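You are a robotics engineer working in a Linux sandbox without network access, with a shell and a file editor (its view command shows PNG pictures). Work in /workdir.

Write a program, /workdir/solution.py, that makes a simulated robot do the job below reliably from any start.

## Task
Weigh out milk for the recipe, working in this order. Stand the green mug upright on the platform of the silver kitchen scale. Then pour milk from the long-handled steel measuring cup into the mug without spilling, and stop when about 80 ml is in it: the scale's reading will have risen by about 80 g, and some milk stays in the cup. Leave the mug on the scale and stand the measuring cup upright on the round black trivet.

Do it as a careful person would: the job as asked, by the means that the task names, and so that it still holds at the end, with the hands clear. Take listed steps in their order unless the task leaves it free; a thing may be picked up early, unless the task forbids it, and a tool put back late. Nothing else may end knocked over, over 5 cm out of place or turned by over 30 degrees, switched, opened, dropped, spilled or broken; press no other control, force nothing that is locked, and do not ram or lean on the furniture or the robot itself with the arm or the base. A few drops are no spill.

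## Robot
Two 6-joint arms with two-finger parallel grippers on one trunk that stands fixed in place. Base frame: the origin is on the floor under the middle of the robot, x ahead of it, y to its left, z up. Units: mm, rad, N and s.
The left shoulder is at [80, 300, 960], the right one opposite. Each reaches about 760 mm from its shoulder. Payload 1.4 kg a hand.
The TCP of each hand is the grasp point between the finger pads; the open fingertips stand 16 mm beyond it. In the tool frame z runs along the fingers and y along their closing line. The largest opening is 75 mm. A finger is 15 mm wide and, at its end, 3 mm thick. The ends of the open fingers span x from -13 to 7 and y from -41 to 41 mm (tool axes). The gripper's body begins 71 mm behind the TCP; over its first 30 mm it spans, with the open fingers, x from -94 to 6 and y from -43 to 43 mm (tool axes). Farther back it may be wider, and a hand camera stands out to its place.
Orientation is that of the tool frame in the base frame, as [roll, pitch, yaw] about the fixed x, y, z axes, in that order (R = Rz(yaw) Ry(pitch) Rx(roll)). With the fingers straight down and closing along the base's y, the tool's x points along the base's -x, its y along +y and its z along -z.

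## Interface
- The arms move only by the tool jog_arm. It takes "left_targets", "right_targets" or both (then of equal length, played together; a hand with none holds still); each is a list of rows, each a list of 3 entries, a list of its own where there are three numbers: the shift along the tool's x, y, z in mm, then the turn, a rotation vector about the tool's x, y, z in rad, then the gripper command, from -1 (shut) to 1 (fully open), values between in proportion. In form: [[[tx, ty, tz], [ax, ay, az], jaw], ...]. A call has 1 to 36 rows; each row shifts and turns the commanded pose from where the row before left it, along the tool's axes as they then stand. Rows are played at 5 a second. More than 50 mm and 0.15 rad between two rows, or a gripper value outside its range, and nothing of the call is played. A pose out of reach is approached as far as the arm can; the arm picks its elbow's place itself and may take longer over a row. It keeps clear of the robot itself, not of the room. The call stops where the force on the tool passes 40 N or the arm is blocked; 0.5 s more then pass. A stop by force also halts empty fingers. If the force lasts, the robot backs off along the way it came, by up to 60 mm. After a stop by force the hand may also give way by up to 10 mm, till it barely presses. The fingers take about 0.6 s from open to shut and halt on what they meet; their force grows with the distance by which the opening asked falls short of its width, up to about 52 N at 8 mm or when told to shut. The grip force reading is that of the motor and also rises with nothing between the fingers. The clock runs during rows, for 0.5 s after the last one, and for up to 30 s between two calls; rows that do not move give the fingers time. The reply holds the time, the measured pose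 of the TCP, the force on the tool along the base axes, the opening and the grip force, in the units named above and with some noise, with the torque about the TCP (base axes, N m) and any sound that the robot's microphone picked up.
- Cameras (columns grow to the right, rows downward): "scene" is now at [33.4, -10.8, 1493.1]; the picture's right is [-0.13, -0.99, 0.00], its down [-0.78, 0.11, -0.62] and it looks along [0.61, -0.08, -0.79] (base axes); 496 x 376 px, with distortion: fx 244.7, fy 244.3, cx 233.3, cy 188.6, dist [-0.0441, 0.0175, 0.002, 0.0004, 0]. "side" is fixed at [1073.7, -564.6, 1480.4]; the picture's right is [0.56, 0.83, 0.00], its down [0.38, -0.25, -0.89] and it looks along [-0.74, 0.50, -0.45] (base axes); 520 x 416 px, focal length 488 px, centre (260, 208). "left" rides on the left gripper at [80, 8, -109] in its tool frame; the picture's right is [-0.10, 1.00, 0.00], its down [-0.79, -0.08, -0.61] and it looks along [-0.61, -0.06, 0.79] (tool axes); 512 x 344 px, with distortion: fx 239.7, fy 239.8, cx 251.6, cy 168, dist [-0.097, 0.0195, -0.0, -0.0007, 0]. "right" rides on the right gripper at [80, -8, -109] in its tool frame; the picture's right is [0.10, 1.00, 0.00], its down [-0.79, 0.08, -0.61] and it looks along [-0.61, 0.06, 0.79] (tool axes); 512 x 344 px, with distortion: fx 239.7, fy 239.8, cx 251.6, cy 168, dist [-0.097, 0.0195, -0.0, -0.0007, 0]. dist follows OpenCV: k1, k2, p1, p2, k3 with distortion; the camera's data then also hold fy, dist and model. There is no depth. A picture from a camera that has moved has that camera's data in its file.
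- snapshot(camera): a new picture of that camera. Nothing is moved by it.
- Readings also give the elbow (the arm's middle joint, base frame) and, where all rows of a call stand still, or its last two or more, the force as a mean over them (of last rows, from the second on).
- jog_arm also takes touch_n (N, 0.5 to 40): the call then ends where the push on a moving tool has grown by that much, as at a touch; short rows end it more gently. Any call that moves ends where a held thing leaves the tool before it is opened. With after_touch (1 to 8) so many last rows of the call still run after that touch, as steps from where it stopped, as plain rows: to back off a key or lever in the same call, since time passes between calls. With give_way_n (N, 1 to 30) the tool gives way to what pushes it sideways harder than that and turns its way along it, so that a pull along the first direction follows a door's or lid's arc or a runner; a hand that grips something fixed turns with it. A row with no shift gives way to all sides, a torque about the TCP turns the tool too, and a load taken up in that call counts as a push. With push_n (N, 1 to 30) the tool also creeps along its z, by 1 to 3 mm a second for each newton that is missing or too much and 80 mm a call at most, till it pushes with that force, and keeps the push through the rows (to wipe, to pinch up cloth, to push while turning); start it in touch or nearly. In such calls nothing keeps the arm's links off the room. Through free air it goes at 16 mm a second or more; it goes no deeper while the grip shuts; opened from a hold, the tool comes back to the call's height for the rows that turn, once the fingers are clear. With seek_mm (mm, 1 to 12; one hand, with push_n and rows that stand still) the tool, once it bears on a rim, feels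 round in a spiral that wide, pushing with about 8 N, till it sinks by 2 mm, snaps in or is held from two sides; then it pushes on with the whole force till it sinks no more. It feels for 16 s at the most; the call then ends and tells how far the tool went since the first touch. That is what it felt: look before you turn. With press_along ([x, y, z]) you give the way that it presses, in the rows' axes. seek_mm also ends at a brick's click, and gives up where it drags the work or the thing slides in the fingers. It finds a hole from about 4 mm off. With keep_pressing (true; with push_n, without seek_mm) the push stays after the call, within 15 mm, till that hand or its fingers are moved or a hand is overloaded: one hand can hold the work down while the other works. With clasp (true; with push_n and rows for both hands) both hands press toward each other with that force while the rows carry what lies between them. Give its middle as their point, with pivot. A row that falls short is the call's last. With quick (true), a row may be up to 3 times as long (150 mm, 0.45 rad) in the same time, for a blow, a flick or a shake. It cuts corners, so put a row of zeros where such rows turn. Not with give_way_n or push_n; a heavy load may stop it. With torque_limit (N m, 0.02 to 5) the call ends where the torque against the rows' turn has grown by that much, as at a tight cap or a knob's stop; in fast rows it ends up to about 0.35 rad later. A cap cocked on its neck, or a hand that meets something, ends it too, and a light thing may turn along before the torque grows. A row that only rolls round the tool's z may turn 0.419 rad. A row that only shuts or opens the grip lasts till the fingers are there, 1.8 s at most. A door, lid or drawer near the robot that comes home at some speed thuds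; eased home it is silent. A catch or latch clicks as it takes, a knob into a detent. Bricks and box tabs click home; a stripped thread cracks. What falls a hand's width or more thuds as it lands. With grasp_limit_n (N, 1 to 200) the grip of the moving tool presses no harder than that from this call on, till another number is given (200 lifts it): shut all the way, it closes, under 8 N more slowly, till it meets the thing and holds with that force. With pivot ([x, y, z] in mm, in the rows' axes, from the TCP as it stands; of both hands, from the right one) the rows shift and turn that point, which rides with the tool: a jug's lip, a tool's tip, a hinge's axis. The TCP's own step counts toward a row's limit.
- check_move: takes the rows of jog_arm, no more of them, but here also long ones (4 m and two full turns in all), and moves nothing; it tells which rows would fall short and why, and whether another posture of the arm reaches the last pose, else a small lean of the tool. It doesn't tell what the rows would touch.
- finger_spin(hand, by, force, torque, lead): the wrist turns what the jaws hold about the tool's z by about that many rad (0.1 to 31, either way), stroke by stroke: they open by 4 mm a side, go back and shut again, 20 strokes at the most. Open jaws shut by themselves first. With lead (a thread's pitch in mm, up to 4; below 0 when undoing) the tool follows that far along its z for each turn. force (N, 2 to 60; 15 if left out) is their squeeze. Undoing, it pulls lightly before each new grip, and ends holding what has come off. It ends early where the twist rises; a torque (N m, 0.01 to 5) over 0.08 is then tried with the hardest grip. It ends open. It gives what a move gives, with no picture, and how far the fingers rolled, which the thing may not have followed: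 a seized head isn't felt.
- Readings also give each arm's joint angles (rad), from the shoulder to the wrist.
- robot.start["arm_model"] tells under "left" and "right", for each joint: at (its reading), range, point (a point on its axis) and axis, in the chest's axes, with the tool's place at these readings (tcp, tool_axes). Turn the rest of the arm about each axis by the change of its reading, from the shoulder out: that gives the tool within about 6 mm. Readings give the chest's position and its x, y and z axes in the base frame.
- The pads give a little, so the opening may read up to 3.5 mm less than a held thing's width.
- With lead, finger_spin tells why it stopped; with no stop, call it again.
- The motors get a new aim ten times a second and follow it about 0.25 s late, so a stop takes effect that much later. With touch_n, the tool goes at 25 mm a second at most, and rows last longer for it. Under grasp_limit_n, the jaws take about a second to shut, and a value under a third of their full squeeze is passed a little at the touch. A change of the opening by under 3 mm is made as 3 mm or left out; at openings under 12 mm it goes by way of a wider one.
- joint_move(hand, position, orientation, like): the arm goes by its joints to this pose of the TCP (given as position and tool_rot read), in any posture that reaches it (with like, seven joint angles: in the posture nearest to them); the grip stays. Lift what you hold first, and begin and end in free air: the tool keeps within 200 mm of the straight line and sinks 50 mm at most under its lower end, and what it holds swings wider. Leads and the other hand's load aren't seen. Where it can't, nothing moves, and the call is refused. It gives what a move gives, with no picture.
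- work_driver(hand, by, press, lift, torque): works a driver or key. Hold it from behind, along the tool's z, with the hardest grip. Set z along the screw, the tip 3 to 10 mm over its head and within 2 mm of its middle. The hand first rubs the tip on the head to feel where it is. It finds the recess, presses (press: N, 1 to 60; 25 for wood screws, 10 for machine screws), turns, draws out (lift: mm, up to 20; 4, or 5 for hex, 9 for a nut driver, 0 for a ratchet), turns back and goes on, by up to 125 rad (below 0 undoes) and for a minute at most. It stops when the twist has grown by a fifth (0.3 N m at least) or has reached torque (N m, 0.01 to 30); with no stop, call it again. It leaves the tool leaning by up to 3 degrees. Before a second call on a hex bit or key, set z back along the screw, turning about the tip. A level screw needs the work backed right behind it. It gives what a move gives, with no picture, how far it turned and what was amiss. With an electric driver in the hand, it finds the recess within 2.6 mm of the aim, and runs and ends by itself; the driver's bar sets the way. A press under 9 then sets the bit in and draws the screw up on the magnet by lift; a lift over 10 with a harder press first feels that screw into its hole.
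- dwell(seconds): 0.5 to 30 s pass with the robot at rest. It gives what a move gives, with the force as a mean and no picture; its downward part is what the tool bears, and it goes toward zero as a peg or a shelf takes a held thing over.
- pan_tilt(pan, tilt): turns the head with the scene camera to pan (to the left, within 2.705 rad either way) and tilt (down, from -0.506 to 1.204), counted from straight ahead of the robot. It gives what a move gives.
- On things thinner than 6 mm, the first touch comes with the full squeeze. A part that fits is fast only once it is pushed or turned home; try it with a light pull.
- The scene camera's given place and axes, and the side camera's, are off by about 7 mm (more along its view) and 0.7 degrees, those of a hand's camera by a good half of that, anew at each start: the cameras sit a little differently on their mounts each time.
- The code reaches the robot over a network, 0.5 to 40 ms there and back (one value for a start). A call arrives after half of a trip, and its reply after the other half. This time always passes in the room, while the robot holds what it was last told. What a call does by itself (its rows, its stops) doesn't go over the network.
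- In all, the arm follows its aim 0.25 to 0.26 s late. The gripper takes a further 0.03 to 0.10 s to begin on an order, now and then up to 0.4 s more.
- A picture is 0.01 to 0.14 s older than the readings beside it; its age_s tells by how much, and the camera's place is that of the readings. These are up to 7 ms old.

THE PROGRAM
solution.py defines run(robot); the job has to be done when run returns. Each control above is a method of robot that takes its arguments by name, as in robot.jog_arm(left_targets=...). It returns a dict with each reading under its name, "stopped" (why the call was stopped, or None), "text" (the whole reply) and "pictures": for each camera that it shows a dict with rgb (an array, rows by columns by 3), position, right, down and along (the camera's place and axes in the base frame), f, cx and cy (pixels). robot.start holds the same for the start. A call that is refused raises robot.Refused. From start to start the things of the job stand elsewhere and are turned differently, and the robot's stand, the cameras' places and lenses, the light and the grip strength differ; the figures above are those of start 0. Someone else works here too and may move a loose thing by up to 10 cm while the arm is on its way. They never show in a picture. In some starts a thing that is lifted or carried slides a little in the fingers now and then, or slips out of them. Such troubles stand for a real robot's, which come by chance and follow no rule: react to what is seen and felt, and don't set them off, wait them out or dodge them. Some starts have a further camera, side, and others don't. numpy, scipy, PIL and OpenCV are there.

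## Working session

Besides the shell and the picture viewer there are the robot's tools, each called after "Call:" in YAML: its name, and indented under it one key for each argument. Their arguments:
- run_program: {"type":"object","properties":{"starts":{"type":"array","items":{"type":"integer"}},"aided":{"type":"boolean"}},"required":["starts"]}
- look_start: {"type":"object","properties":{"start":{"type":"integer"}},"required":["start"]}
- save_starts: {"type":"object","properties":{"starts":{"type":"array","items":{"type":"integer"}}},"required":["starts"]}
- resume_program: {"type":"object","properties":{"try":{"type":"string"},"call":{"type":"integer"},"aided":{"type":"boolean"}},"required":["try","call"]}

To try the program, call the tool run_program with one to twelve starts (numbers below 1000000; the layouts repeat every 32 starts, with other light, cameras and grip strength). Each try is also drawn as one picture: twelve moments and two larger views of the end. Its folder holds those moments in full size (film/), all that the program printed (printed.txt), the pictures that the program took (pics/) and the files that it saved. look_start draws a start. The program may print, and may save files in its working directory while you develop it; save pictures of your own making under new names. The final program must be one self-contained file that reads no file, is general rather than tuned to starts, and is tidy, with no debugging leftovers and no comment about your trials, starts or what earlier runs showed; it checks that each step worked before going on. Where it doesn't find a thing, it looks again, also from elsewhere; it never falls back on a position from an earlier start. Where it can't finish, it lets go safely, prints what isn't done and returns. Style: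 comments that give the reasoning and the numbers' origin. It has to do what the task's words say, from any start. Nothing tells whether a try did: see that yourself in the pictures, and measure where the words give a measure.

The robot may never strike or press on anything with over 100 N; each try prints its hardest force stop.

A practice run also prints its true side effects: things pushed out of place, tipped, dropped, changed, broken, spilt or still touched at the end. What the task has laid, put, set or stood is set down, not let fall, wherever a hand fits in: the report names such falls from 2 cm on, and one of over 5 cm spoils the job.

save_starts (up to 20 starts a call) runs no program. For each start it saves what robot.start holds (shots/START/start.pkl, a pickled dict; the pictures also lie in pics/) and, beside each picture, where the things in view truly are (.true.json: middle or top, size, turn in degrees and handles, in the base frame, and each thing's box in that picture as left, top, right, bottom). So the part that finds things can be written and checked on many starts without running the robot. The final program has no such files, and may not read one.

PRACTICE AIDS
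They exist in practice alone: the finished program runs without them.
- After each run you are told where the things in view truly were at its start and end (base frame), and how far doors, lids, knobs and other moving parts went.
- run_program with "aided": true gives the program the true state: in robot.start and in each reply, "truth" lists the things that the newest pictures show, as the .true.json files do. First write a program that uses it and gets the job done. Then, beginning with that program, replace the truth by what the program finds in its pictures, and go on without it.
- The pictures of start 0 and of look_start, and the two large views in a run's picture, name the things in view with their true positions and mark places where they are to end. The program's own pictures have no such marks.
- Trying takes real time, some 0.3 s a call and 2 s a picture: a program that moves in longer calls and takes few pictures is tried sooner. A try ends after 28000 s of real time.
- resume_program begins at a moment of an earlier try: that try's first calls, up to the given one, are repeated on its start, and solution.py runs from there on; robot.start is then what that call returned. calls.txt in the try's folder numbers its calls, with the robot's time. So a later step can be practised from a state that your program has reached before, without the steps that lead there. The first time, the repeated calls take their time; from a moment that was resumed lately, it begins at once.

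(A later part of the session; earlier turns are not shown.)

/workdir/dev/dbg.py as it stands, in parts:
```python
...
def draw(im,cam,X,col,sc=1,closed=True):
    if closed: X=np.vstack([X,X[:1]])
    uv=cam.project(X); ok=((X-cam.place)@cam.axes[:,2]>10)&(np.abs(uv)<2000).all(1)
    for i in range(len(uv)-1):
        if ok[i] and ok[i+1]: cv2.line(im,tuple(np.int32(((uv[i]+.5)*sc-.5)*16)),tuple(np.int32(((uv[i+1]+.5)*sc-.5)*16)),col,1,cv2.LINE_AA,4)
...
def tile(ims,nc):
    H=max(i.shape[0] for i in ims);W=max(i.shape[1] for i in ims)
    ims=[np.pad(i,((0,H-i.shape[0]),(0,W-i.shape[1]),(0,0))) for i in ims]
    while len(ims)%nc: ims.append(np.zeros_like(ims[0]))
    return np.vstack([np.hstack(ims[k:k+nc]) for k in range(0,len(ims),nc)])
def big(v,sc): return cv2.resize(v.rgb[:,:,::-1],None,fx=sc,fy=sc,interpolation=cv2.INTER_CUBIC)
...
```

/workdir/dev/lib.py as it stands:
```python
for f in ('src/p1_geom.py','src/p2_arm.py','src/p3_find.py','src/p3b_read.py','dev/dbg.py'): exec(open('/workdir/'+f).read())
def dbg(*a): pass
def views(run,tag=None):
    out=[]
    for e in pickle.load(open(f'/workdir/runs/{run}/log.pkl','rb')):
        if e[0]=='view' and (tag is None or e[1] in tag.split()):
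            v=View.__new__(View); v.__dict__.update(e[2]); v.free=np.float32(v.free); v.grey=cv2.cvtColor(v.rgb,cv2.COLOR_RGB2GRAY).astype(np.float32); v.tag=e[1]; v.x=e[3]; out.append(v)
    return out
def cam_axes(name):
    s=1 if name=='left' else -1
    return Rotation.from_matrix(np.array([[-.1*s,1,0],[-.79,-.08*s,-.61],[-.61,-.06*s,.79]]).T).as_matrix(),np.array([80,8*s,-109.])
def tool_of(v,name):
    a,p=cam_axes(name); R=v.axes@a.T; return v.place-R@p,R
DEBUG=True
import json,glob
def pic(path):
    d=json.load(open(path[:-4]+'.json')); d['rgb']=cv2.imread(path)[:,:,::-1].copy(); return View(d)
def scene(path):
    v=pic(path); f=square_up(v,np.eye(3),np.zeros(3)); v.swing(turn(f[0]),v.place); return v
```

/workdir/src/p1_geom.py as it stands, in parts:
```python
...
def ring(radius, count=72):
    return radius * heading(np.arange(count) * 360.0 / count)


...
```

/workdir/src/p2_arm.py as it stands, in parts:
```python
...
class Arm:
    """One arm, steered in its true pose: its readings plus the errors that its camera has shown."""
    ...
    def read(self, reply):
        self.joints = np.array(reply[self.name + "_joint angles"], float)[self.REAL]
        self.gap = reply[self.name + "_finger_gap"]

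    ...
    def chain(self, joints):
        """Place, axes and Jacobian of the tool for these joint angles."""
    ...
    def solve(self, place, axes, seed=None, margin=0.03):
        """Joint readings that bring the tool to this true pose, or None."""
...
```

Call:
resume_program:
  try: "019_start10"
  call: 56
  aided: true

```text
start 10: the program ran to its end; ended at 134 s after 13 calls; force stops 0; side effects: cup is still touched; picture: runs/020_start10/film.png
truly, at the start (base frame, mm): mug middle [550.0, -336.0, 947.0], turned 9.0 degrees; kitchen scale pan top [638.0, -100.0, 918.0], turned -90.0 degrees; measuring cup middle [709.0, 23.0, 926.0], turned -90.0 degrees; trivet top [470.0, 192.0, 918.0], turned -46.0 degrees; trivet middle [470.0, 192.0, 909.0], turned -46.0 degrees; kitchen scale tare button middle [534.0, -155.0, 919.0], slid to -0.0 (shut 0.0, open 2.0); top right drawer unit drawer middle [609.0, -250.0, 781.0], slid to 0.0 (shut 0.0, open 475.0); kitchen scale middle [620.0, -100.0, 909.0], turned -90.0 degrees; second right drawer unit drawer middle [609.0, -250.0, 637.0], slid to 0.0 (shut 0.0, open 475.0); right base cupboard door middle [409.0, 151.0, 511.0], turned to 0.0 degrees (shut 0.0, open 108.0)
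truly, at the end (base frame, mm): mug middle [643.0, -115.0, 965.0], turned -1.0 degrees; kitchen scale pan top [638.0, -100.0, 918.0], turned -90.0 degrees; measuring cup middle [702.0, 29.0, 1017.0], turned -86.0 degrees; trivet top [470.0, 192.0, 918.0], turned -46.0 degrees; kitchen scale tare button middle [534.0, -155.0, 919.0], slid to -0.0 (shut 0.0, open 2.0); kitchen scale middle [620.0, -100.0, 909.0], turned -90.0 degrees; top right drawer unit drawer middle [609.0, -250.0, 781.0], slid to 0.0 (shut 0.0, open 475.0); herb jar lid middle [884.0, 193.0, 1028.0], turned 11.0 degrees; herb jar middle [884.0, 193.0, 967.0], turned 11.0 degrees; trivet middle [470.0, 192.0, 909.0], turned -46.0 degrees; lid middle [1020.0, -90.0, 1054.0], turned -80.0 degrees; jar of pasta sauce middle [1020.0, -90.0, 979.0], turned -80.0 degrees; breadcrumb canister lid middle [1050.0, 20.0, 1019.0], turned -100.0 degrees; crumb tub middle [772.0, 325.0, 926.0], turned -73.0 degrees; breadcrumb canister middle [1050.0, 20.0, 960.0], turned -100.0 degrees; topping canister lid middle [977.0, 229.0, 1011.0], turned -70.0 degrees
truly, parts that move: kitchen scale tare button slides from 0 (shut) to 2 (open) mm: -0 at the start, -0 to -0 on the way, -0 at the end; top right drawer unit drawer slides from 0 (shut) to 475 (open) mm: 0 at the start, 0 to 0 on the way, 0 at the end; second right drawer unit drawer slides from 0 (shut) to 475 (open) mm: 0 at the start, 0 to 0 on the way, 0 at the end; right base cupboard door turns from 0 (shut) to 108 (open) degrees: 0 at the start, 0 to 0 on the way, 0 at the end
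retract ok clock 108.5 err [-6.8  3.3 29.5] miss [-0.1 -0.3  0.5  0.2 -0.2  0.5] [6.3, -2.2, -2.1]
down ok clock 112.9 err [-0.   1.3 21.6] miss [-0.   0.9  0.3  0.  -0.1  0.5] [-5.7, 3.1, -0.8]
slow pped: stopped in row 32 (left hand): the arm was blocke clock 120.3 err [0. 0. 0.] miss [0. 0. 0. 0. 0. 0.] [-0.5, 0.0, -1.7]
down ok clock 123.7 err [-3.2  1.2  1.7] miss [0.1 0.5 1.8 1.2 0.2 1. ] [-4.0, 1.8, 1.3]
relaxed pped: stopped in row 17 (left hand): the arm was blocke clock 128.2 err [0. 0. 0.] miss [0. 0. 0. 0. 0. 0.] [-0.9, -0.2, -0.8]
push 0 ok clock 128.9 err [ 0.1  0.3 -0.3] miss [0. 0. 0. 0. 0. 0.] [1.4, -0.7, 0.5]
push 1 ok clock 129.8 err [-0.3 -1.6 -3.8] miss [ 0.1 -0.1 -0.1 -0.8 -0.2 -0.3] [5.6, -2.7, 0.8]
push 2 ok clock 130.5 err [-0.1  0.1 -2.6] miss [ 0.  -0.6 -0.3 -1.5 -0.2 -0.5] [-0.2, -0.9, 1.6]
push 3 ok clock 131.3 err [-0.5 -1.  -2.7] miss [ 0.1 -0.8 -0.6 -2.3 -0.2 -1. ] [-4.4, 2.8, -1.0]
push 4 ok clock 132.0 err [-0.1 -1.  -2.2] miss [ 0.1 -1.1 -1.2 -2.4 -0.2 -1.5] [0.6, -0.1, 0.0]
push 5 ok clock 132.8 err [-1.  -1.5 -2.1] miss [ 0.2 -1.5 -1.2 -3.4 -0.3 -1.7] [4.9, -3.0, -1.6]
push 6 ok clock 133.5 err [-0.9 -0.7 -5.3] miss [ 0.1 -1.8 -1.3 -3.8 -0.4 -2.2] [5.3, -2.1, -0.6]
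push 7 ok clock 134.2 err [-0.9 -1.3 -3.7] miss [ 0.1 -2.  -1.6 -5.  -0.6 -2.5] [-2.1, 0.5, -0.2]
```

```bash
cd /workdir && cat > dev/t33.py <<'E'
import sys
exec(open('/workdir/dev/lib.py').read())
class R: start=pickle.load(open('/workdir/shots/10/start.pkl','rb'))
L=[e for e in pickle.load(open(f'/workdir/runs/{sys.argv[1]}/log.pkl','rb')) if e[0]=='call']
for i,e in enumerate(L):
    A=Arm(R,'left'); A.__dict__.update(pickle.loads(e[4])[1]); A.read(e[3]); p,ax,_=A.chain(A.joints)
    cmd=A.solve(A.told[0]+A.error[6:]*0,A.told[1],A.joints) if not np.any(A.error.__imul__(0)) else 0
    print(len(e[2]['left_targets']),A.told[0]-p,np.degrees(cmd-A.joints),'goal miss',np.degrees(A.goal-A.joints),p,e[3]['clock'],e[3]['left_ft_force'],e[3]['stopped'])
print(L[2][3]['text'][-600:])
E
python3 dev/t33.py 020_start10
```

```text
23 [-6.82  3.33 29.49] [ 0.01 -1.85 -0.08 -1.98 -0.1  -1.29] goal miss [-0.14 -0.32  0.54  0.24 -0.16  0.53] [ 621.12   15.53 1136.56] 108.5 [6.3, -2.2, -2.1] None
19 [-0.02  1.27 21.64] [-0.2   0.11 -1.2  -3.   -0.42 -0.68] goal miss [-0.05  0.87  0.29  0.04 -0.07  0.53] [ 676.92  -11.72 1049.58] 112.9 [-5.7, 3.1, -0.8] None
32 [-8.63  5.96 57.96] [-0.2  -2.47 -1.41 -3.73 -0.42 -1.83] goal miss [-0.05 -0.81  0.12 -1.48 -0.07 -0.62] [ 676.28  -11.33 1121.37] 120.3 [-0.5, 0.0, -1.7] stopped in row 32 (left hand): the arm was blocked; the commanded pose is now the measured one
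14 [-3.24  1.23  1.71] [ 0.07 -0.3   1.22 -1.79  0.13 -0.83] goal miss [0.07 0.47 1.78 1.24 0.16 0.99] [ 678.75  -11.94 1062.46] 123.7 [-4.0, 1.8, 1.3] None
17 [-4.72  3.25 35.76] [-0.05 -1.22 -1.37 -2.11  0.02 -1.39] goal miss [-0.05 -0.01 -0.28  0.52  0.16  0.13] [ 673.03  -10.32 1136.37] 128.2 [-0.9, -0.2, -0.8] stopped in row 17 (left hand): the arm was blocked; the commanded pose is now the measured one
1 [ 0.14  0.31 -0.3 ] [-0.    0.    0.01  0.04  0.11  0.01] goal miss [0. 0. 0. 0. 0. 0.] [ 673.03  -10.32 1136.37] 128.9 [1.4, -0.7, 0.5] None
1 [-0.3  -1.57 -3.85] [ 0.11  0.19  0.24 -0.1  -0.05  0.06] goal miss [ 0.11 -0.11 -0.06 -0.8  -0.23 -0.34] [ 674.53   -8.8  1130.88] 129.8 [5.6, -2.7, 0.8] None
1 [-0.07  0.1  -2.56] [ 0.    0.03  0.28 -0.11  0.02  0.27] goal miss [ 0.   -0.57 -0.29 -1.49 -0.23 -0.52] [ 675.22  -10.74 1120.53] 130.5 [-0.2, -0.9, 1.6] None
1 [-0.51 -1.01 -2.72] [ 0.11  0.11  0.28 -0.24  0.08  0.14] goal miss [ 0.11 -0.8  -0.57 -2.29 -0.23 -1.03] [ 676.44   -9.84 1111.6 ] 131.3 [-4.4, 2.8, -1.0] None
1 [-0.1  -1.02 -2.25] [ 0.11  0.12 -0.07  0.32  0.15  0.07] goal miss [ 0.11 -1.09 -1.2  -2.41 -0.23 -1.49] [ 676.68   -9.96 1102.03] 132.0 [0.6, -0.1, 0.0] None
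1 [-0.96 -1.5  -2.11] [ 0.17  0.03  0.21 -0.03  0.1   0.23] goal miss [ 0.17 -1.49 -1.2  -3.44 -0.34 -1.72] [ 678.03   -9.53 1092.77] 132.8 [4.9, -3.0, -1.6] None
1 [-0.87 -0.74 -5.3 ] [0.11 0.04 0.44 0.24 0.11 0.1 ] goal miss [ 0.11 -1.78 -1.26 -3.84 -0.4  -2.23] [ 678.3   -10.27 1086.83] 133.5 [5.3, -2.1, -0.6] None
1 [-0.86 -1.3  -3.73] [ 0.11  0.12  0.37 -0.22 -0.06  0.21] goal miss [ 0.11 -2.01 -1.6  -4.98 -0.63 -2.52] [ 678.5    -9.61 1076.12] 134.2 [-2.1, 0.5, -0.2] None
ion: [461.0, -175.0, 954.3]
right_tool_rot: [2.326, -0.244, 2.094]
right_ft_force: [0.6, -0.1, 1.2]
right_wrist_torque: [0.02, -0.03, 0.0]
right_finger_gap: 0.0
right_grip_force: 45.1
right_joint angles: [0.01, 0.141, 0.0, 2.122, 0.185, 1.045, 1.36]
right_elbow: [117.0, -298.9, 1221.0]
left joints allow a turn about the tool's z of: [0.349, -3.491]
chest position: [-0.1, -0.1, 960.0]
chest axes: [[1.0, 0.0, -0.0001], [0.0, 1.0, 0.0], [0.0001, 0.0, 1.0]]
head pan, tilt: [-0.002, 0.799]
stops so far: 1
stopped in row 32 (left hand): the arm was blocked; the commanded pose is now the measured one
```

```bash
cd /workdir && grep -h "^trivet\|TROUBLE\|^scale\|cup in\|poured" runs/019_start{1,5,7}/dbg.txt | cut -c1-90; cat > dev/t34.py <<'E'
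import sys
exec(open('/workdir/dev/lib.py').read())
ims=[]
for run in sys.argv[1:]:
  for v in views(run,'trivet')[:4]:
    im=big(v,1); im=np.uint8(im*(0.6+0.4*v.free[...,None])); draw(im,v,v.x['found']+ring(90),(0,0,255)); draw(im,v,v.x['trivet']+ring(90),(0,255,0)); ims.append(im[::-1,::-1])
cv2.imwrite('pics/a.png',tile(ims,3))
E
python3 dev/t34.py 019_start1 019_start5 019_start2
```

```text
scale r [14.7  5.5 -2.6] 0.88
scale r [8.3 9.7 2.2] 0.77
scale r [-1.4 -1.1  3.3] 0.72
scale r [-0.3 -0.  -1.3] 0.77
scale r [ 0.4 -0.3  1. ] 0.76
poured 79
trivet [-9.7  2.7  0. ] 0.72
trivet [-11.8 -85.8   0. ] 0.24
TROUBLE the trivet is not where it was 137
scale r [ 1.2 -0.2 -1.1] 0.74
scale r [-0.5 -0.   2.3] 0.74
trivet [ -3.6 -14.2   0. ] 0.51
trivet [ -5.4 -32.8   0. ] 0.47
trivet [-4.  34.4  0. ] 0.71
trivet [-0.1 -0.2  0. ] 0.71
trivet [  9.6 -37.8   0. ] 0.46
trivet [-3.8 21.6  0. ] 0.58
trivet [0.3 1.6 0. ] 0.49
cup in hand [ 4.  -0.2 -0. ] 0.52 yaw 1
scale r [ 8.   4.  -7.1] 0.81
TROUBLE the right arm was stopped: stopped in row 10 (right hand): the held thing left the
scale r [-1.9  0.9  0. ] 0.76
scale r [6.5 0.4 2.8] 0.73
scale r [ 1.9 -2.  -0.4] 0.70
scale r [-1.6  1.3 -0.6] 0.68
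scale r [ 1.4 -1.6 -0.4] 0.74
poured 78
trivet [-11.4  -1.9   0. ] 0.58
trivet [  1.2 -91.7   0. ] 0.16
TROUBLE the trivet is not where it was 140
scale r [ 1.6  3.2 -0.3] 0.68
scale r [ 0.3 -3.4  2.2] 0.71
trivet [-12.   -2.6   0. ] 0.58
trivet [  2.2 -92.1   0. ] 0.15
TROUBLE the trivet is not where it was 189
scale r [-0.7  3.2 -3.2] 0.67
scale r [ 0.7 -1.5  2.2] 0.70
trivet [-9.1 -2.9  0. ] 0.56
trivet [-9.9 -5.2  0. ] 0.43
cup in hand [26.7 -3.7  0. ] 0.51 yaw -2
scale r [13.  -1.7  3.4] 0.79
scale r [6.  6.7 0.3] 0.67
scale r [-1.9 -0.5  1.7] 0.66
scale r [-12.4  -0.2 -36.1] 0.63
scale r [ 4.2 -1.9 16. ] 0.30
TROUBLE the scale is not where it was 79
scale r [24.6  2.3 15.4] 0.41
TROUBLE the scale is not where it was 96
scale r [19.2  2.3 17.9] 0.42
TROUBLE the scale is not where it was 103
scale r [17.6  1.  20.1] 0.42
TROUBLE the scale is not where it was 110
scale r [-2.6 -1.8 33.3] 0.57
scale r [17.8  0.1  1. ] 0.69
scale r [-7.7 -0.7 -9.5] 0.69
scale r [ 8.2 -0.8  9.3] 0.73
poured 77
trivet [  2.3 -11.4   0. ] 0.58
trivet [ -0.1 -24.7   0. ] 0.38
cup in hand [27.5 -3.7 -0. ] 0.38 yaw 16
```

View /workdir/pics/a.png

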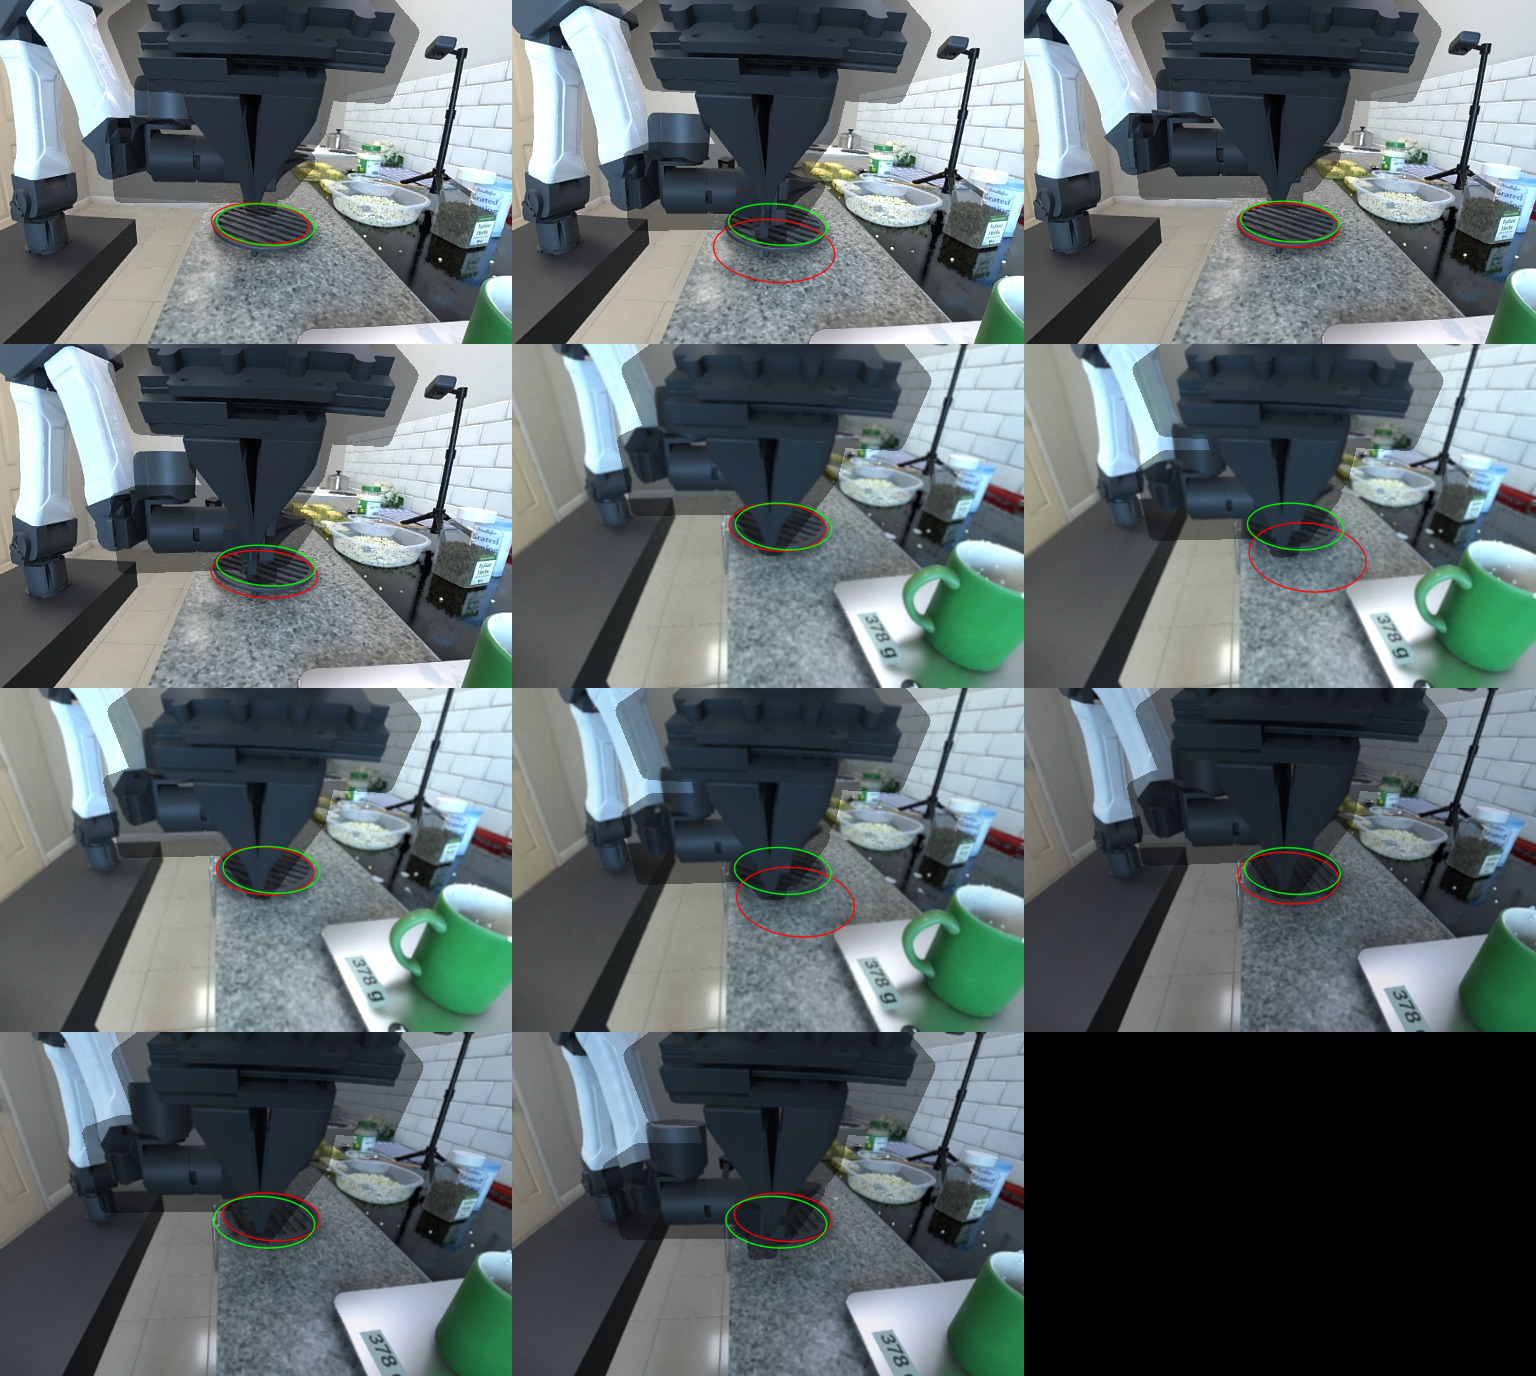

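```bash
cd /workdir && cat build.sh && wc -l src/*.py dev/rec.py && cat src/p1_geom.py src/p2_arm.py
```

```text
#!/bin/sh
# usage: build.sh main.py [nodev]
cat src/p1_geom.py src/p2_arm.py src/p3_find.py src/p3b_read.py "$1" > solution.py
[ -z "$2" ] && cat dev/rec.py >> solution.py
python3 -m py_compile solution.py
   70 src/exp1.py
  128 src/exp2.py
    9 src/exp3.py
   35 src/expA.py
   38 src/expB.py
   38 src/expC.py
   23 src/expD.py
  251 src/p1_geom.py
  221 src/p2_arm.py
  209 src/p3_find.py
   43 src/p3b_read.py
  528 src/p4_job.py
  277 src/p4_old.py
   52 dev/rec.py
 1922 total
import copy
import itertools

import cv2
import numpy as np
from scipy.optimize import least_squares, minimize
from scipy.spatial.transform import Rotation

UP = np.array([0.0, 0.0, 1.0])


def turn(vector):
    return Rotation.from_rotvec(vector).as_matrix()


def turn_of(matrix):
    return Rotation.from_matrix(matrix).as_rotvec()


def unit(vectors):
    return vectors / (np.linalg.norm(vectors, axis=-1, keepdims=True) + 1e-12)


def heading(degrees):
    a = np.radians(degrees)
    return np.stack([np.cos(a), np.sin(a), np.zeros_like(a)], -1)


def bearing(vector):
    return float(np.degrees(np.arctan2(vector[1], vector[0])))


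def wrap(degrees):
    return (degrees + 180.0) % 360.0 - 180.0


def at_height(point, z):
    return np.array([point[0], point[1], z], float)


def apart(a, b):
    return float(np.hypot(a[0] - b[0], a[1] - b[1]))


def tool(yaw, tilt, roll):
    """Tool axes: the fingers lean by `tilt` from straight down toward the bearing `yaw`, then roll."""
    yaw, tilt, roll = np.radians([yaw, tilt, roll])
    return turn(UP * yaw) @ turn([0, -tilt, 0]) @ np.diag([-1.0, 1.0, -1.0]) @ turn(UP * roll)


def grid(*axes):
    return np.stack(np.meshgrid(*axes, indexing="ij"), -1).reshape(-1, len(axes))


def span(half, step):
    n = int(round(half / step))
    return np.arange(-n, n + 1) * float(step)


class View:
    """One picture with its camera."""

    def __init__(self, picture):
        self.rgb = np.asarray(picture["rgb"])
        self.grey = cv2.cvtColor(self.rgb, cv2.COLOR_RGB2GRAY).astype(np.float32)
        self.free = np.ones(self.grey.shape, np.float32)
        self.place = np.array(picture["position"], float)
        axes = np.array([picture["right"], picture["down"], picture["along"]], float).T
        self.axes = Rotation.from_matrix(axes).as_matrix()
        self.focal = np.array([picture["f"], picture.get("fy", picture["f"])], float)
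        self.middle = np.array([picture["cx"], picture["cy"]], float)
        self.dist = np.array(picture.get("dist", np.zeros(5)), float)

    def project(self, points):
        local = (points - self.place) @ self.axes
        depth = np.maximum(local[..., 2], 1e-3)
        x, y = local[..., 0] / depth, local[..., 1] / depth
        k1, k2, p1, p2, k3 = self.dist
        r2 = np.minimum(x * x + y * y, 3.0)
        gain = 1 + r2 * (k1 + r2 * (k2 + r2 * k3))
        x, y = np.clip(x, -9, 9), np.clip(y, -9, 9)
        u = x * gain + 2 * p1 * x * y + p2 * (r2 + 2 * x * x)
        v = y * gain + 2 * p2 * x * y + p1 * (r2 + 2 * y * y)
        return np.stack([u, v], -1) * self.focal + self.middle

    def rays(self, pixels):
        (fx, fy), (cx, cy) = self.focal, self.middle
        matrix = np.array([[fx, 0, cx], [0, fy, cy], [0, 0, 1]])
        flat = cv2.undistortPoints(np.array(pixels, float).reshape(-1, 1, 2), matrix, self.dist)[:, 0]
        rays = np.c_[flat, np.ones(len(flat))] @ self.axes.T
        return rays / np.linalg.norm(rays, axis=1, keepdims=True)

    def on_level(self, pixels, z):
        rays = self.rays(pixels)
        return self.place + rays * ((z - self.place[2]) / rays[:, 2:])

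    def swing(self, rotation, about):
        self.place = about + rotation @ (self.place - about)
        self.axes = rotation @ self.axes

    def hide(self, points, margin):
        hull = cv2.convexHull(np.int32(self.project(points)))
        cv2.fillConvexPoly(self.free, hull, 0.0)
        cv2.polylines(self.free, [hull], True, 0.0, 2 * margin)


def sample(image, pixels):
    """The image's values at these pixels, of any array shape; zero outside it."""
    flat = np.float32(pixels).reshape(-1, 2)
    count = len(flat)
    flat = np.pad(flat, ((0, -count % 1024), (0, 0))).reshape(-1, 1024, 2)
    values = cv2.remap(image, flat, None, cv2.INTER_LINEAR)
    return values.reshape(-1, *image.shape[2:])[:count].reshape(pixels.shape[:-1] + image.shape[2:])


FIN = np.array([[5, 16, 3], [-7, 16, 3], [-23, -9, 8], [-43, -28, 15], [-94, -47, 23], [-94, -62, 23],
                [10, -62, 23], [10, -47, 23]], float)
RAIL = grid([-94.0, 6.0], [-44.0, 44.0], [-83.0, -62.0])


HAND = grid([-45.0, 45.0], [-45.0, 45.0], [-250.0, -62.0])


def gripper_parts(gap):
    parts = [RAIL]
    for side in (-1, 1):
        inner = np.c_[FIN[:, 0], np.full(len(FIN), side * gap / 2), FIN[:, 1]]
        parts.append(np.vstack([inner, inner + np.outer(FIN[:, 2], [0, side, 0])]))
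    return parts


def line_segments(view):
    """Straight edges in the picture: the normal of each one's plane of sight, its middle ray and its length."""
    big = cv2.resize(np.uint8(view.grey), None, fx=2, fy=2, interpolation=cv2.INTER_CUBIC)
    found = cv2.createLineSegmentDetector(cv2.LSD_REFINE_STD, 0.6).detect(big)[0]
    ends = np.zeros((0, 2, 2)) if found is None else found.reshape(-1, 2, 2) / 2 - 0.25
    length = np.linalg.norm(ends[:, 0] - ends[:, 1], axis=1)
    keep = length > 9
    if keep.sum() < 20:
        return None
    ends, length = ends[keep], length[keep]
    keep = sample(view.free, ends.mean(1)) > 0.5
    a, b = view.rays(ends[keep, 0]), view.rays(ends[keep, 1])
    normal, middle = np.cross(a, b), a + b
    return (normal / np.linalg.norm(normal, axis=1, keepdims=True),
            middle / np.linalg.norm(middle, axis=1, keepdims=True), length[keep])


def square_up(view, room, guess):
    """The small turn of the camera that makes the room's edges run along its three axes."""
    segments = line_segments(view)
    if segments is None:
        return None
    normal, middle, length = segments

    def skew(turns):
        axes = np.swapaxes(turn(turns), -1, -2) @ room
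        return (normal @ axes) / np.sqrt(np.maximum(1 - (middle @ axes) ** 2, 0.02))

    turns = guess + np.radians(grid(*[span(8, 1)] * 3))
    votes = np.exp(-0.5 * (np.abs(skew(turns)).min(-1) / 0.02) ** 2) @ np.minimum(length, 40)
    best = turns[votes.argmax()]
    sigma = np.hypot(0.25 / length, 0.002)
    rows = np.arange(len(length))
    for gate in (6, 4, 3):
        error = np.abs(skew(best))
        axis = error.argmin(1)
        used = (error[rows, axis] < gate * sigma + 0.005) & (np.sort(error, 1)[:, 1] > 0.05)
        fit = least_squares(lambda w: np.r_[(skew(w)[rows, axis] / sigma)[used], (w - guess) / 0.05], best,
                            loss="cauchy")
        best = fit.x
    spread = np.sqrt(np.linalg.eigvalsh(np.linalg.inv(fit.jac.T @ fit.jac)).max())
    return best, spread, int(used.sum())


def ring(radius, count=72):
    return radius * heading(np.arange(count) * 360.0 / count)


def slopes(image, blur):
    smooth = cv2.GaussianBlur(image, (0, 0), blur)
    return np.dstack([cv2.Sobel(smooth, cv2.CV_32F, 1, 0), cv2.Sobel(smooth, cv2.CV_32F, 0, 1)]) / 8


def climb(score, start, step):
    start = np.array(start, float)
    simplex = np.vstack([start, start + np.diag(np.broadcast_to(step, start.shape))])
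    best = minimize(lambda x: -score(x), start, method="Nelder-Mead",
                    options=dict(initial_simplex=simplex, xatol=0.1, fatol=1e-3))
    return best.x, -best.fun


class Outline:
    """Edges of a thing, as points about its reference point with the edge's direction and its outward side."""

    def __init__(self, image, points, outward, along=None, either=False):
        self.image, self.points, self.either = np.float32(image), points, either
        self.outward = np.broadcast_to(outward, points.shape)
        self.along = np.cross(UP, self.outward) if along is None else np.broadcast_to(along, points.shape)

    def scorer(self, view, near, blur):
        """A function that counts, for each place of the thing, the points with an edge and the points in sight."""
        gradient = slopes(self.image, blur) * blur
        pixels = view.project(near + self.points)
        normal = (view.project(near + self.points + unit(self.along)) - pixels)[:, ::-1] * [1, -1]
        side = np.sum(normal * (view.project(near + self.points + unit(self.outward)) - pixels), 1, keepdims=True)
        normal = unit(normal) * np.sign(side)

        def count(points):
            at = view.project(points)
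            slope, seen = sample(gradient, at), sample(view.free, at)
            fall = -np.sum(slope * normal, -1)
            if self.either:
                square = np.sum(slope * slope, -1) + 1e-6
                found = np.tanh(np.sqrt(square)) * (2 * fall * fall / square - 1)
            else:
                found = np.tanh(fall)
            return np.sum(found * seen, -1), seen.sum(-1)
        return count


def fit_outlines(view, outlines, guess, reach, rise, step=3.0, blurs=(3.0, 2.0, 1.0), hinges=()):
    """Slide the outlines by up to `reach` sideways and `rise` in height, and turn them a little about the base
    axes listed in `hinges`, to where the picture has these edges. Gives the place, the turn and the share found."""
    every = np.vstack([outline.points for outline in outlines])
    centre = every.mean(0)

    def scorer(near, blur):
        counts = [outline.scorer(view, near, blur) for outline in outlines]

        def score(places, rotation=np.eye(3)):
            found, seen = np.sum([count(places[..., None, :] + centre + (outline.points - centre) @ rotation.T)
                                  for count, outline in zip(counts, outlines)], 0)
            return found / np.maximum(seen, 0.6 * len(every))
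        return score

    places = guess + grid(span(reach, step), span(reach, step), span(rise, step))
    coarse = scorer(guess, blurs[0])
    scores = np.concatenate([coarse(part) for part in np.array_split(places, len(places) // 2000 + 1)])
    # Turns are counted in hundredths of a radian, which move an outline about as much as a millimetre does.
    state = np.r_[places[scores.argmax()], np.zeros(3)]
    free = np.r_[True, True, rise > 0, np.isin(range(3), hinges)]
    for blur in blurs[1:]:
        score = scorer(state[:3], blur)

        def trial(values):
            state[free] = values
            return score(state[:3], turn(state[3:] / 100)) - 1e-4 * state[3:] @ state[3:]
        state[free], quality = climb(trial, state[free], 2.0)
    rotation = turn(state[3:] / 100)
    return state[:3] + centre - rotation @ centre, rotation, quality


class Trouble(Exception):
    """A step that could not be done."""


NO_LOAD = 0.0, np.zeros(3)


class Arm:
    """One arm, steered in its true pose: its readings plus the errors that its camera has shown."""

    REAL = [0, 1, 3, 4, 5, 6]
    FRICTION = np.radians([0.15, 0.45, 0.45, 0.4, 0.2, 0.3])
    SAG = np.radians([0.0, 0.1, 0.0, -0.1, 0.0, 0.0])
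    STIFFNESS = 1000 * np.array([80.0, 70.0, 60.0, 12.0, 10.0, 10.0])
    DOUBT = np.r_[np.radians([1.0, 1.0, 1.5, 2.0, 2.0, 2.0]), 6.0, 6.0, 6.0] ** 2
    LEVER = 200.0

    def __init__(self, robot, name):
        self.robot, self.name = robot, name
        model, chest = robot.start["arm_model"][name], np.array(robot.start["chest position"], float)
        self.at, self.limits, axes, points = (np.array(model[key], float)[self.REAL]
                                              for key in ("at", "range", "axis", "point"))
        self.axes, self.points = axes / np.linalg.norm(axes, axis=1, keepdims=True), points + chest
        self.cross = np.cross(np.eye(3), self.axes[:, None])
        self.tip = chest + model["tcp"], Rotation.from_matrix(np.transpose(model["tool_axes"])).as_matrix()
        self.error = np.zeros(9)
        self.jaw = 1.0
        self.load, self.held, self.source = NO_LOAD, None, None
        self.read(robot.start)
        self.give_in()

    def read(self, reply):
        self.joints = np.array(reply[self.name + "_joint angles"], float)[self.REAL]
        self.gap = reply[self.name + "_finger_gap"]

    def give_in(self):
        self.goal, self.lead = self.joints.copy(), -self.bend(self.joints)
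        self.told = self.chain(self.joints)[:2]

    def chain(self, joints):
        """Place, axes and Jacobian of the tool for these joint angles."""
        rotation, shift, axes, points = np.eye(3), np.zeros(3), [], []
        for angle, axis, point, cross in zip(joints - self.at, self.axes, self.points, self.cross):
            axes.append(rotation @ axis)
            points.append(rotation @ point + shift)
            rotation = rotation @ (np.eye(3) + np.sin(angle) * cross + (1 - np.cos(angle)) * cross @ cross)
            shift = points[-1] - rotation @ point
        place = rotation @ self.tip[0] + shift
        return place, rotation @ self.tip[1], np.c_[np.cross(axes, place - points), self.LEVER * np.array(axes)].T

    def bend(self, joints):
        """How far beyond these joint angles the springy joints have to be told to go, to bear the load."""
        weight, centre = self.load
        _, axes, jacobian = self.chain(joints)
        wrench = np.r_[weight * UP, np.cross(axes @ centre, weight * UP) / self.LEVER]
        return self.SAG + wrench @ jacobian / self.STIFFNESS

    def pose(self, joints=None):
        place, axes, _ = self.chain((self.joints if joints is None else joints) + self.error[:6])
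        return place + self.error[6:], axes

    def natural(self, point):
        """The bearing of a point from the shoulder."""
        return bearing(point - self.points[0])

    def miss(self, joints, place, axes):
        now, now_axes, jacobian = self.chain(joints + self.error[:6])
        return np.r_[place - now - self.error[6:], self.LEVER * turn_of(axes @ now_axes.T)], jacobian

    def bounds(self, margin):
        low, high = self.limits[:, 0] + margin, self.limits[:, 1] - margin
        # Short of a straight elbow the arm keeps its stiffness along its length.
        low[2] = 0.4
        return low, high

    def seed(self, place):
        return np.array([np.radians(self.natural(place)) * self.axes[0, 2], 0.3, 1.6, 0.3, 1.57, 0.0])

    def solve(self, place, axes, seed=None, margin=0.03):
        """Joint readings that bring the tool to this true pose, or None."""
        joints = self.seed(place) if seed is None else seed
        for _ in range(40):
            miss, jacobian = self.miss(joints, place, axes)
            if np.linalg.norm(miss) < 0.1:
                return joints
            step = np.linalg.solve(jacobian.T @ jacobian + 25 * np.eye(6), jacobian.T @ miss)
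            joints = np.clip(joints + step * min(1.0, 0.5 / np.abs(step).max()), *self.bounds(margin))
        return None

    def reach(self, place, axes, seed):
        """Like solve, but at a joint's limit the tool may be turned by up to 7 degrees from what was asked."""
        joints = self.solve(place, axes, seed, margin=0.015)
        if joints is None:
            weights = np.repeat([1.0, 0.05], 3)
            fit = least_squares(lambda q: weights * self.miss(q, place, axes)[0], np.clip(seed, *self.bounds(0.02)),
                                bounds=self.bounds(0.015))
            dbg("slack", self.name, fit.fun)
            if np.linalg.norm(fit.fun) > 0.05 * self.LEVER * np.radians(7):
                raise Trouble("the %s arm cannot reach %s" % (self.name, np.round(place)))
            joints = fit.x
        return joints

    def send(self, commands, gap=None, **options):
        jaws = np.linspace(self.jaw, self.jaw if gap is None else gap / 37.5 - 1, len(commands) + 1)[1:]
        rows = []
        for joints, jaw in zip(commands, jaws):
            place, axes = self.told
            self.told = self.chain(np.clip(joints + self.bend(joints), *(self.limits + [0.005, -0.005]).T))[:2]
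            self.jaw = float(jaw)
            rows.append([(axes.T @ (self.told[0] - place)).tolist(), turn_of(axes.T @ self.told[1]).tolist(), self.jaw])
        for first in range(0, len(rows), 36):
            reply = self.robot.jog_arm(**{self.name + "_targets": rows[first:first + 36]}, **options)
            self.read(reply)
            if reply["stopped"] or "out of reach" in reply["text"]:
                self.give_in()
                raise Trouble("the %s arm was stopped: %s" % (self.name, reply["stopped"] or "out of reach"))

    def follow(self, path, **options):
        commands, mark = [], self.joints.copy()
        for joints in path:
            moving = np.abs(joints - mark) > 0.004
            self.lead = np.where(moving, self.FRICTION * np.sign(joints - mark), self.lead)
            mark = np.where(moving, joints, mark)
            commands.append(joints + self.lead)
        self.goal = path[-1]
        self.send(commands, **options)

    def line(self, place, axes=None, pace=20.0, pivot=np.zeros(3), least=1, **options):
        """Straight to a pose, easing in and out; `pace` is the longest step in mm a row."""
        start, start_axes = self.pose(self.goal)
        axes = start_axes if axes is None else axes
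        twist = turn_of(axes @ start_axes.T)
        a, b = start + start_axes @ pivot, place + axes @ pivot
        path = [self.goal]
        for part in eased(max(np.linalg.norm(place - start), 300 * np.linalg.norm(twist)) / pace, least):
            now = turn(twist * part) @ start_axes
            path.append(self.reach(a + (b - a) * part - now @ pivot, now, path[-1]))
        self.follow(path[1:], **options)

    def shift(self, vector, **options):
        self.line(self.pose(self.goal)[0] + vector, **options)

    def swing(self, place, axes, **options):
        """To a pose through free air, each joint at an even pace."""
        change = self.reach(place, axes, self.seed(place)) - self.goal
        speeds = [self.chain(self.goal + change * part)[2] @ change for part in np.linspace(0, 1, 7)]
        rows = max(max(np.linalg.norm(v[:3]) / 32, np.linalg.norm(v[3:]) / self.LEVER / 0.11) for v in speeds)
        self.follow([self.goal + change * part for part in eased(rows)], **options)

    def settle(self, within=2.0, tries=5):
        for _ in range(tries):
            miss = self.goal - self.joints
            off = self.chain(self.joints)[2] @ miss
            if np.linalg.norm(off[:3]) < within and np.linalg.norm(off[3:]) < 1.5 * within:
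                break
            way = np.where(np.abs(miss) > 0.0015, np.sign(miss), 0.0)
            further = way * np.maximum(way * self.lead + 0.6 * np.abs(miss), 0.5 * self.FRICTION)
            self.lead = np.clip(np.where(way == 0, self.lead, further), -0.03, 0.03)
            self.send([self.goal + self.lead])

    def rise(self, height):
        """Up by the shoulder joint alone, which works also at the edge of the reach."""
        if height > 0:
            change = np.eye(6)[1] * height / self.chain(self.goal)[2][2, 1]
            self.follow([self.goal + change * part for part in eased(height / 12)])

    def lag(self):
        """How far the tool is above its goal."""
        return self.pose()[0][2] - self.pose(self.goal)[0][2]

    def set_down(self, place, axes):
        self.line(place + 2 * UP, axes, pace=5)
        dbg("low", self.pose()[0] - place)
        self.load = NO_LOAD
        for depth in range(5, 45, 6):
            self.line(place - depth * UP, axes, pace=4)
            dbg("down", depth, self.pose()[0] - place)
            if self.lag() > 3:
                return self.line(self.pose()[0])
        raise Trouble("nothing bears what the %s hand sets down" % self.name)

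    def grip(self, gap, rows=1, **options):
        self.send([self.goal + self.lead] * rows, gap, **options)

    def learn(self, twist=np.zeros(3), shift=None):
        """Take in that the tool truly lies turned and shifted by so much from where it was thought to be."""
        jacobian = np.c_[self.chain(self.joints + self.error[:6])[2], np.eye(6, 3)]
        miss = np.r_[np.zeros(3) if shift is None else shift, self.LEVER * twist]
        if shift is None:
            jacobian, miss = jacobian[3:], miss[3:]
        gain = self.DOUBT[:, None] * jacobian.T
        self.error += gain @ np.linalg.solve(jacobian @ gain + 0.05 * np.eye(len(miss)), miss)

    def mount(self, picture):
        view = View(picture)
        (read, read_axes, _), (place, axes) = self.chain(self.joints), self.pose()
        view.swing(axes @ read_axes.T, read)
        view.place += place - read
        for part in gripper_parts(self.gap):
            view.hide(place + part @ axes.T, 8)
        return view

    def look(self, square=True, avoid=()):
        picture = self.picture = self.robot.snapshot(camera=self.name)["pictures"][self.name]
        if square:
            view = self.mount(picture)
            for points in avoid:
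                view.hide(points, 10)
            fit = square_up(view, np.eye(3), np.zeros(3))
            dbg(" sq", self.name[0], None if fit is None else "%s %.2f %d" % (np.degrees(fit[0]), np.degrees(fit[1]), fit[2]))
            if fit is not None and fit[1] < 0.01:
                self.learn(twist=fit[0])
        return self.mount(picture)


def eased(steps, least=1):
    """Fractions of a move along a half cosine, whose fastest step is 1/steps of the way."""
    count = max(least, int(np.ceil(np.pi / 2 * steps)))
    return (1 - np.cos(np.pi * np.arange(1, count + 1) / count)) / 2
```

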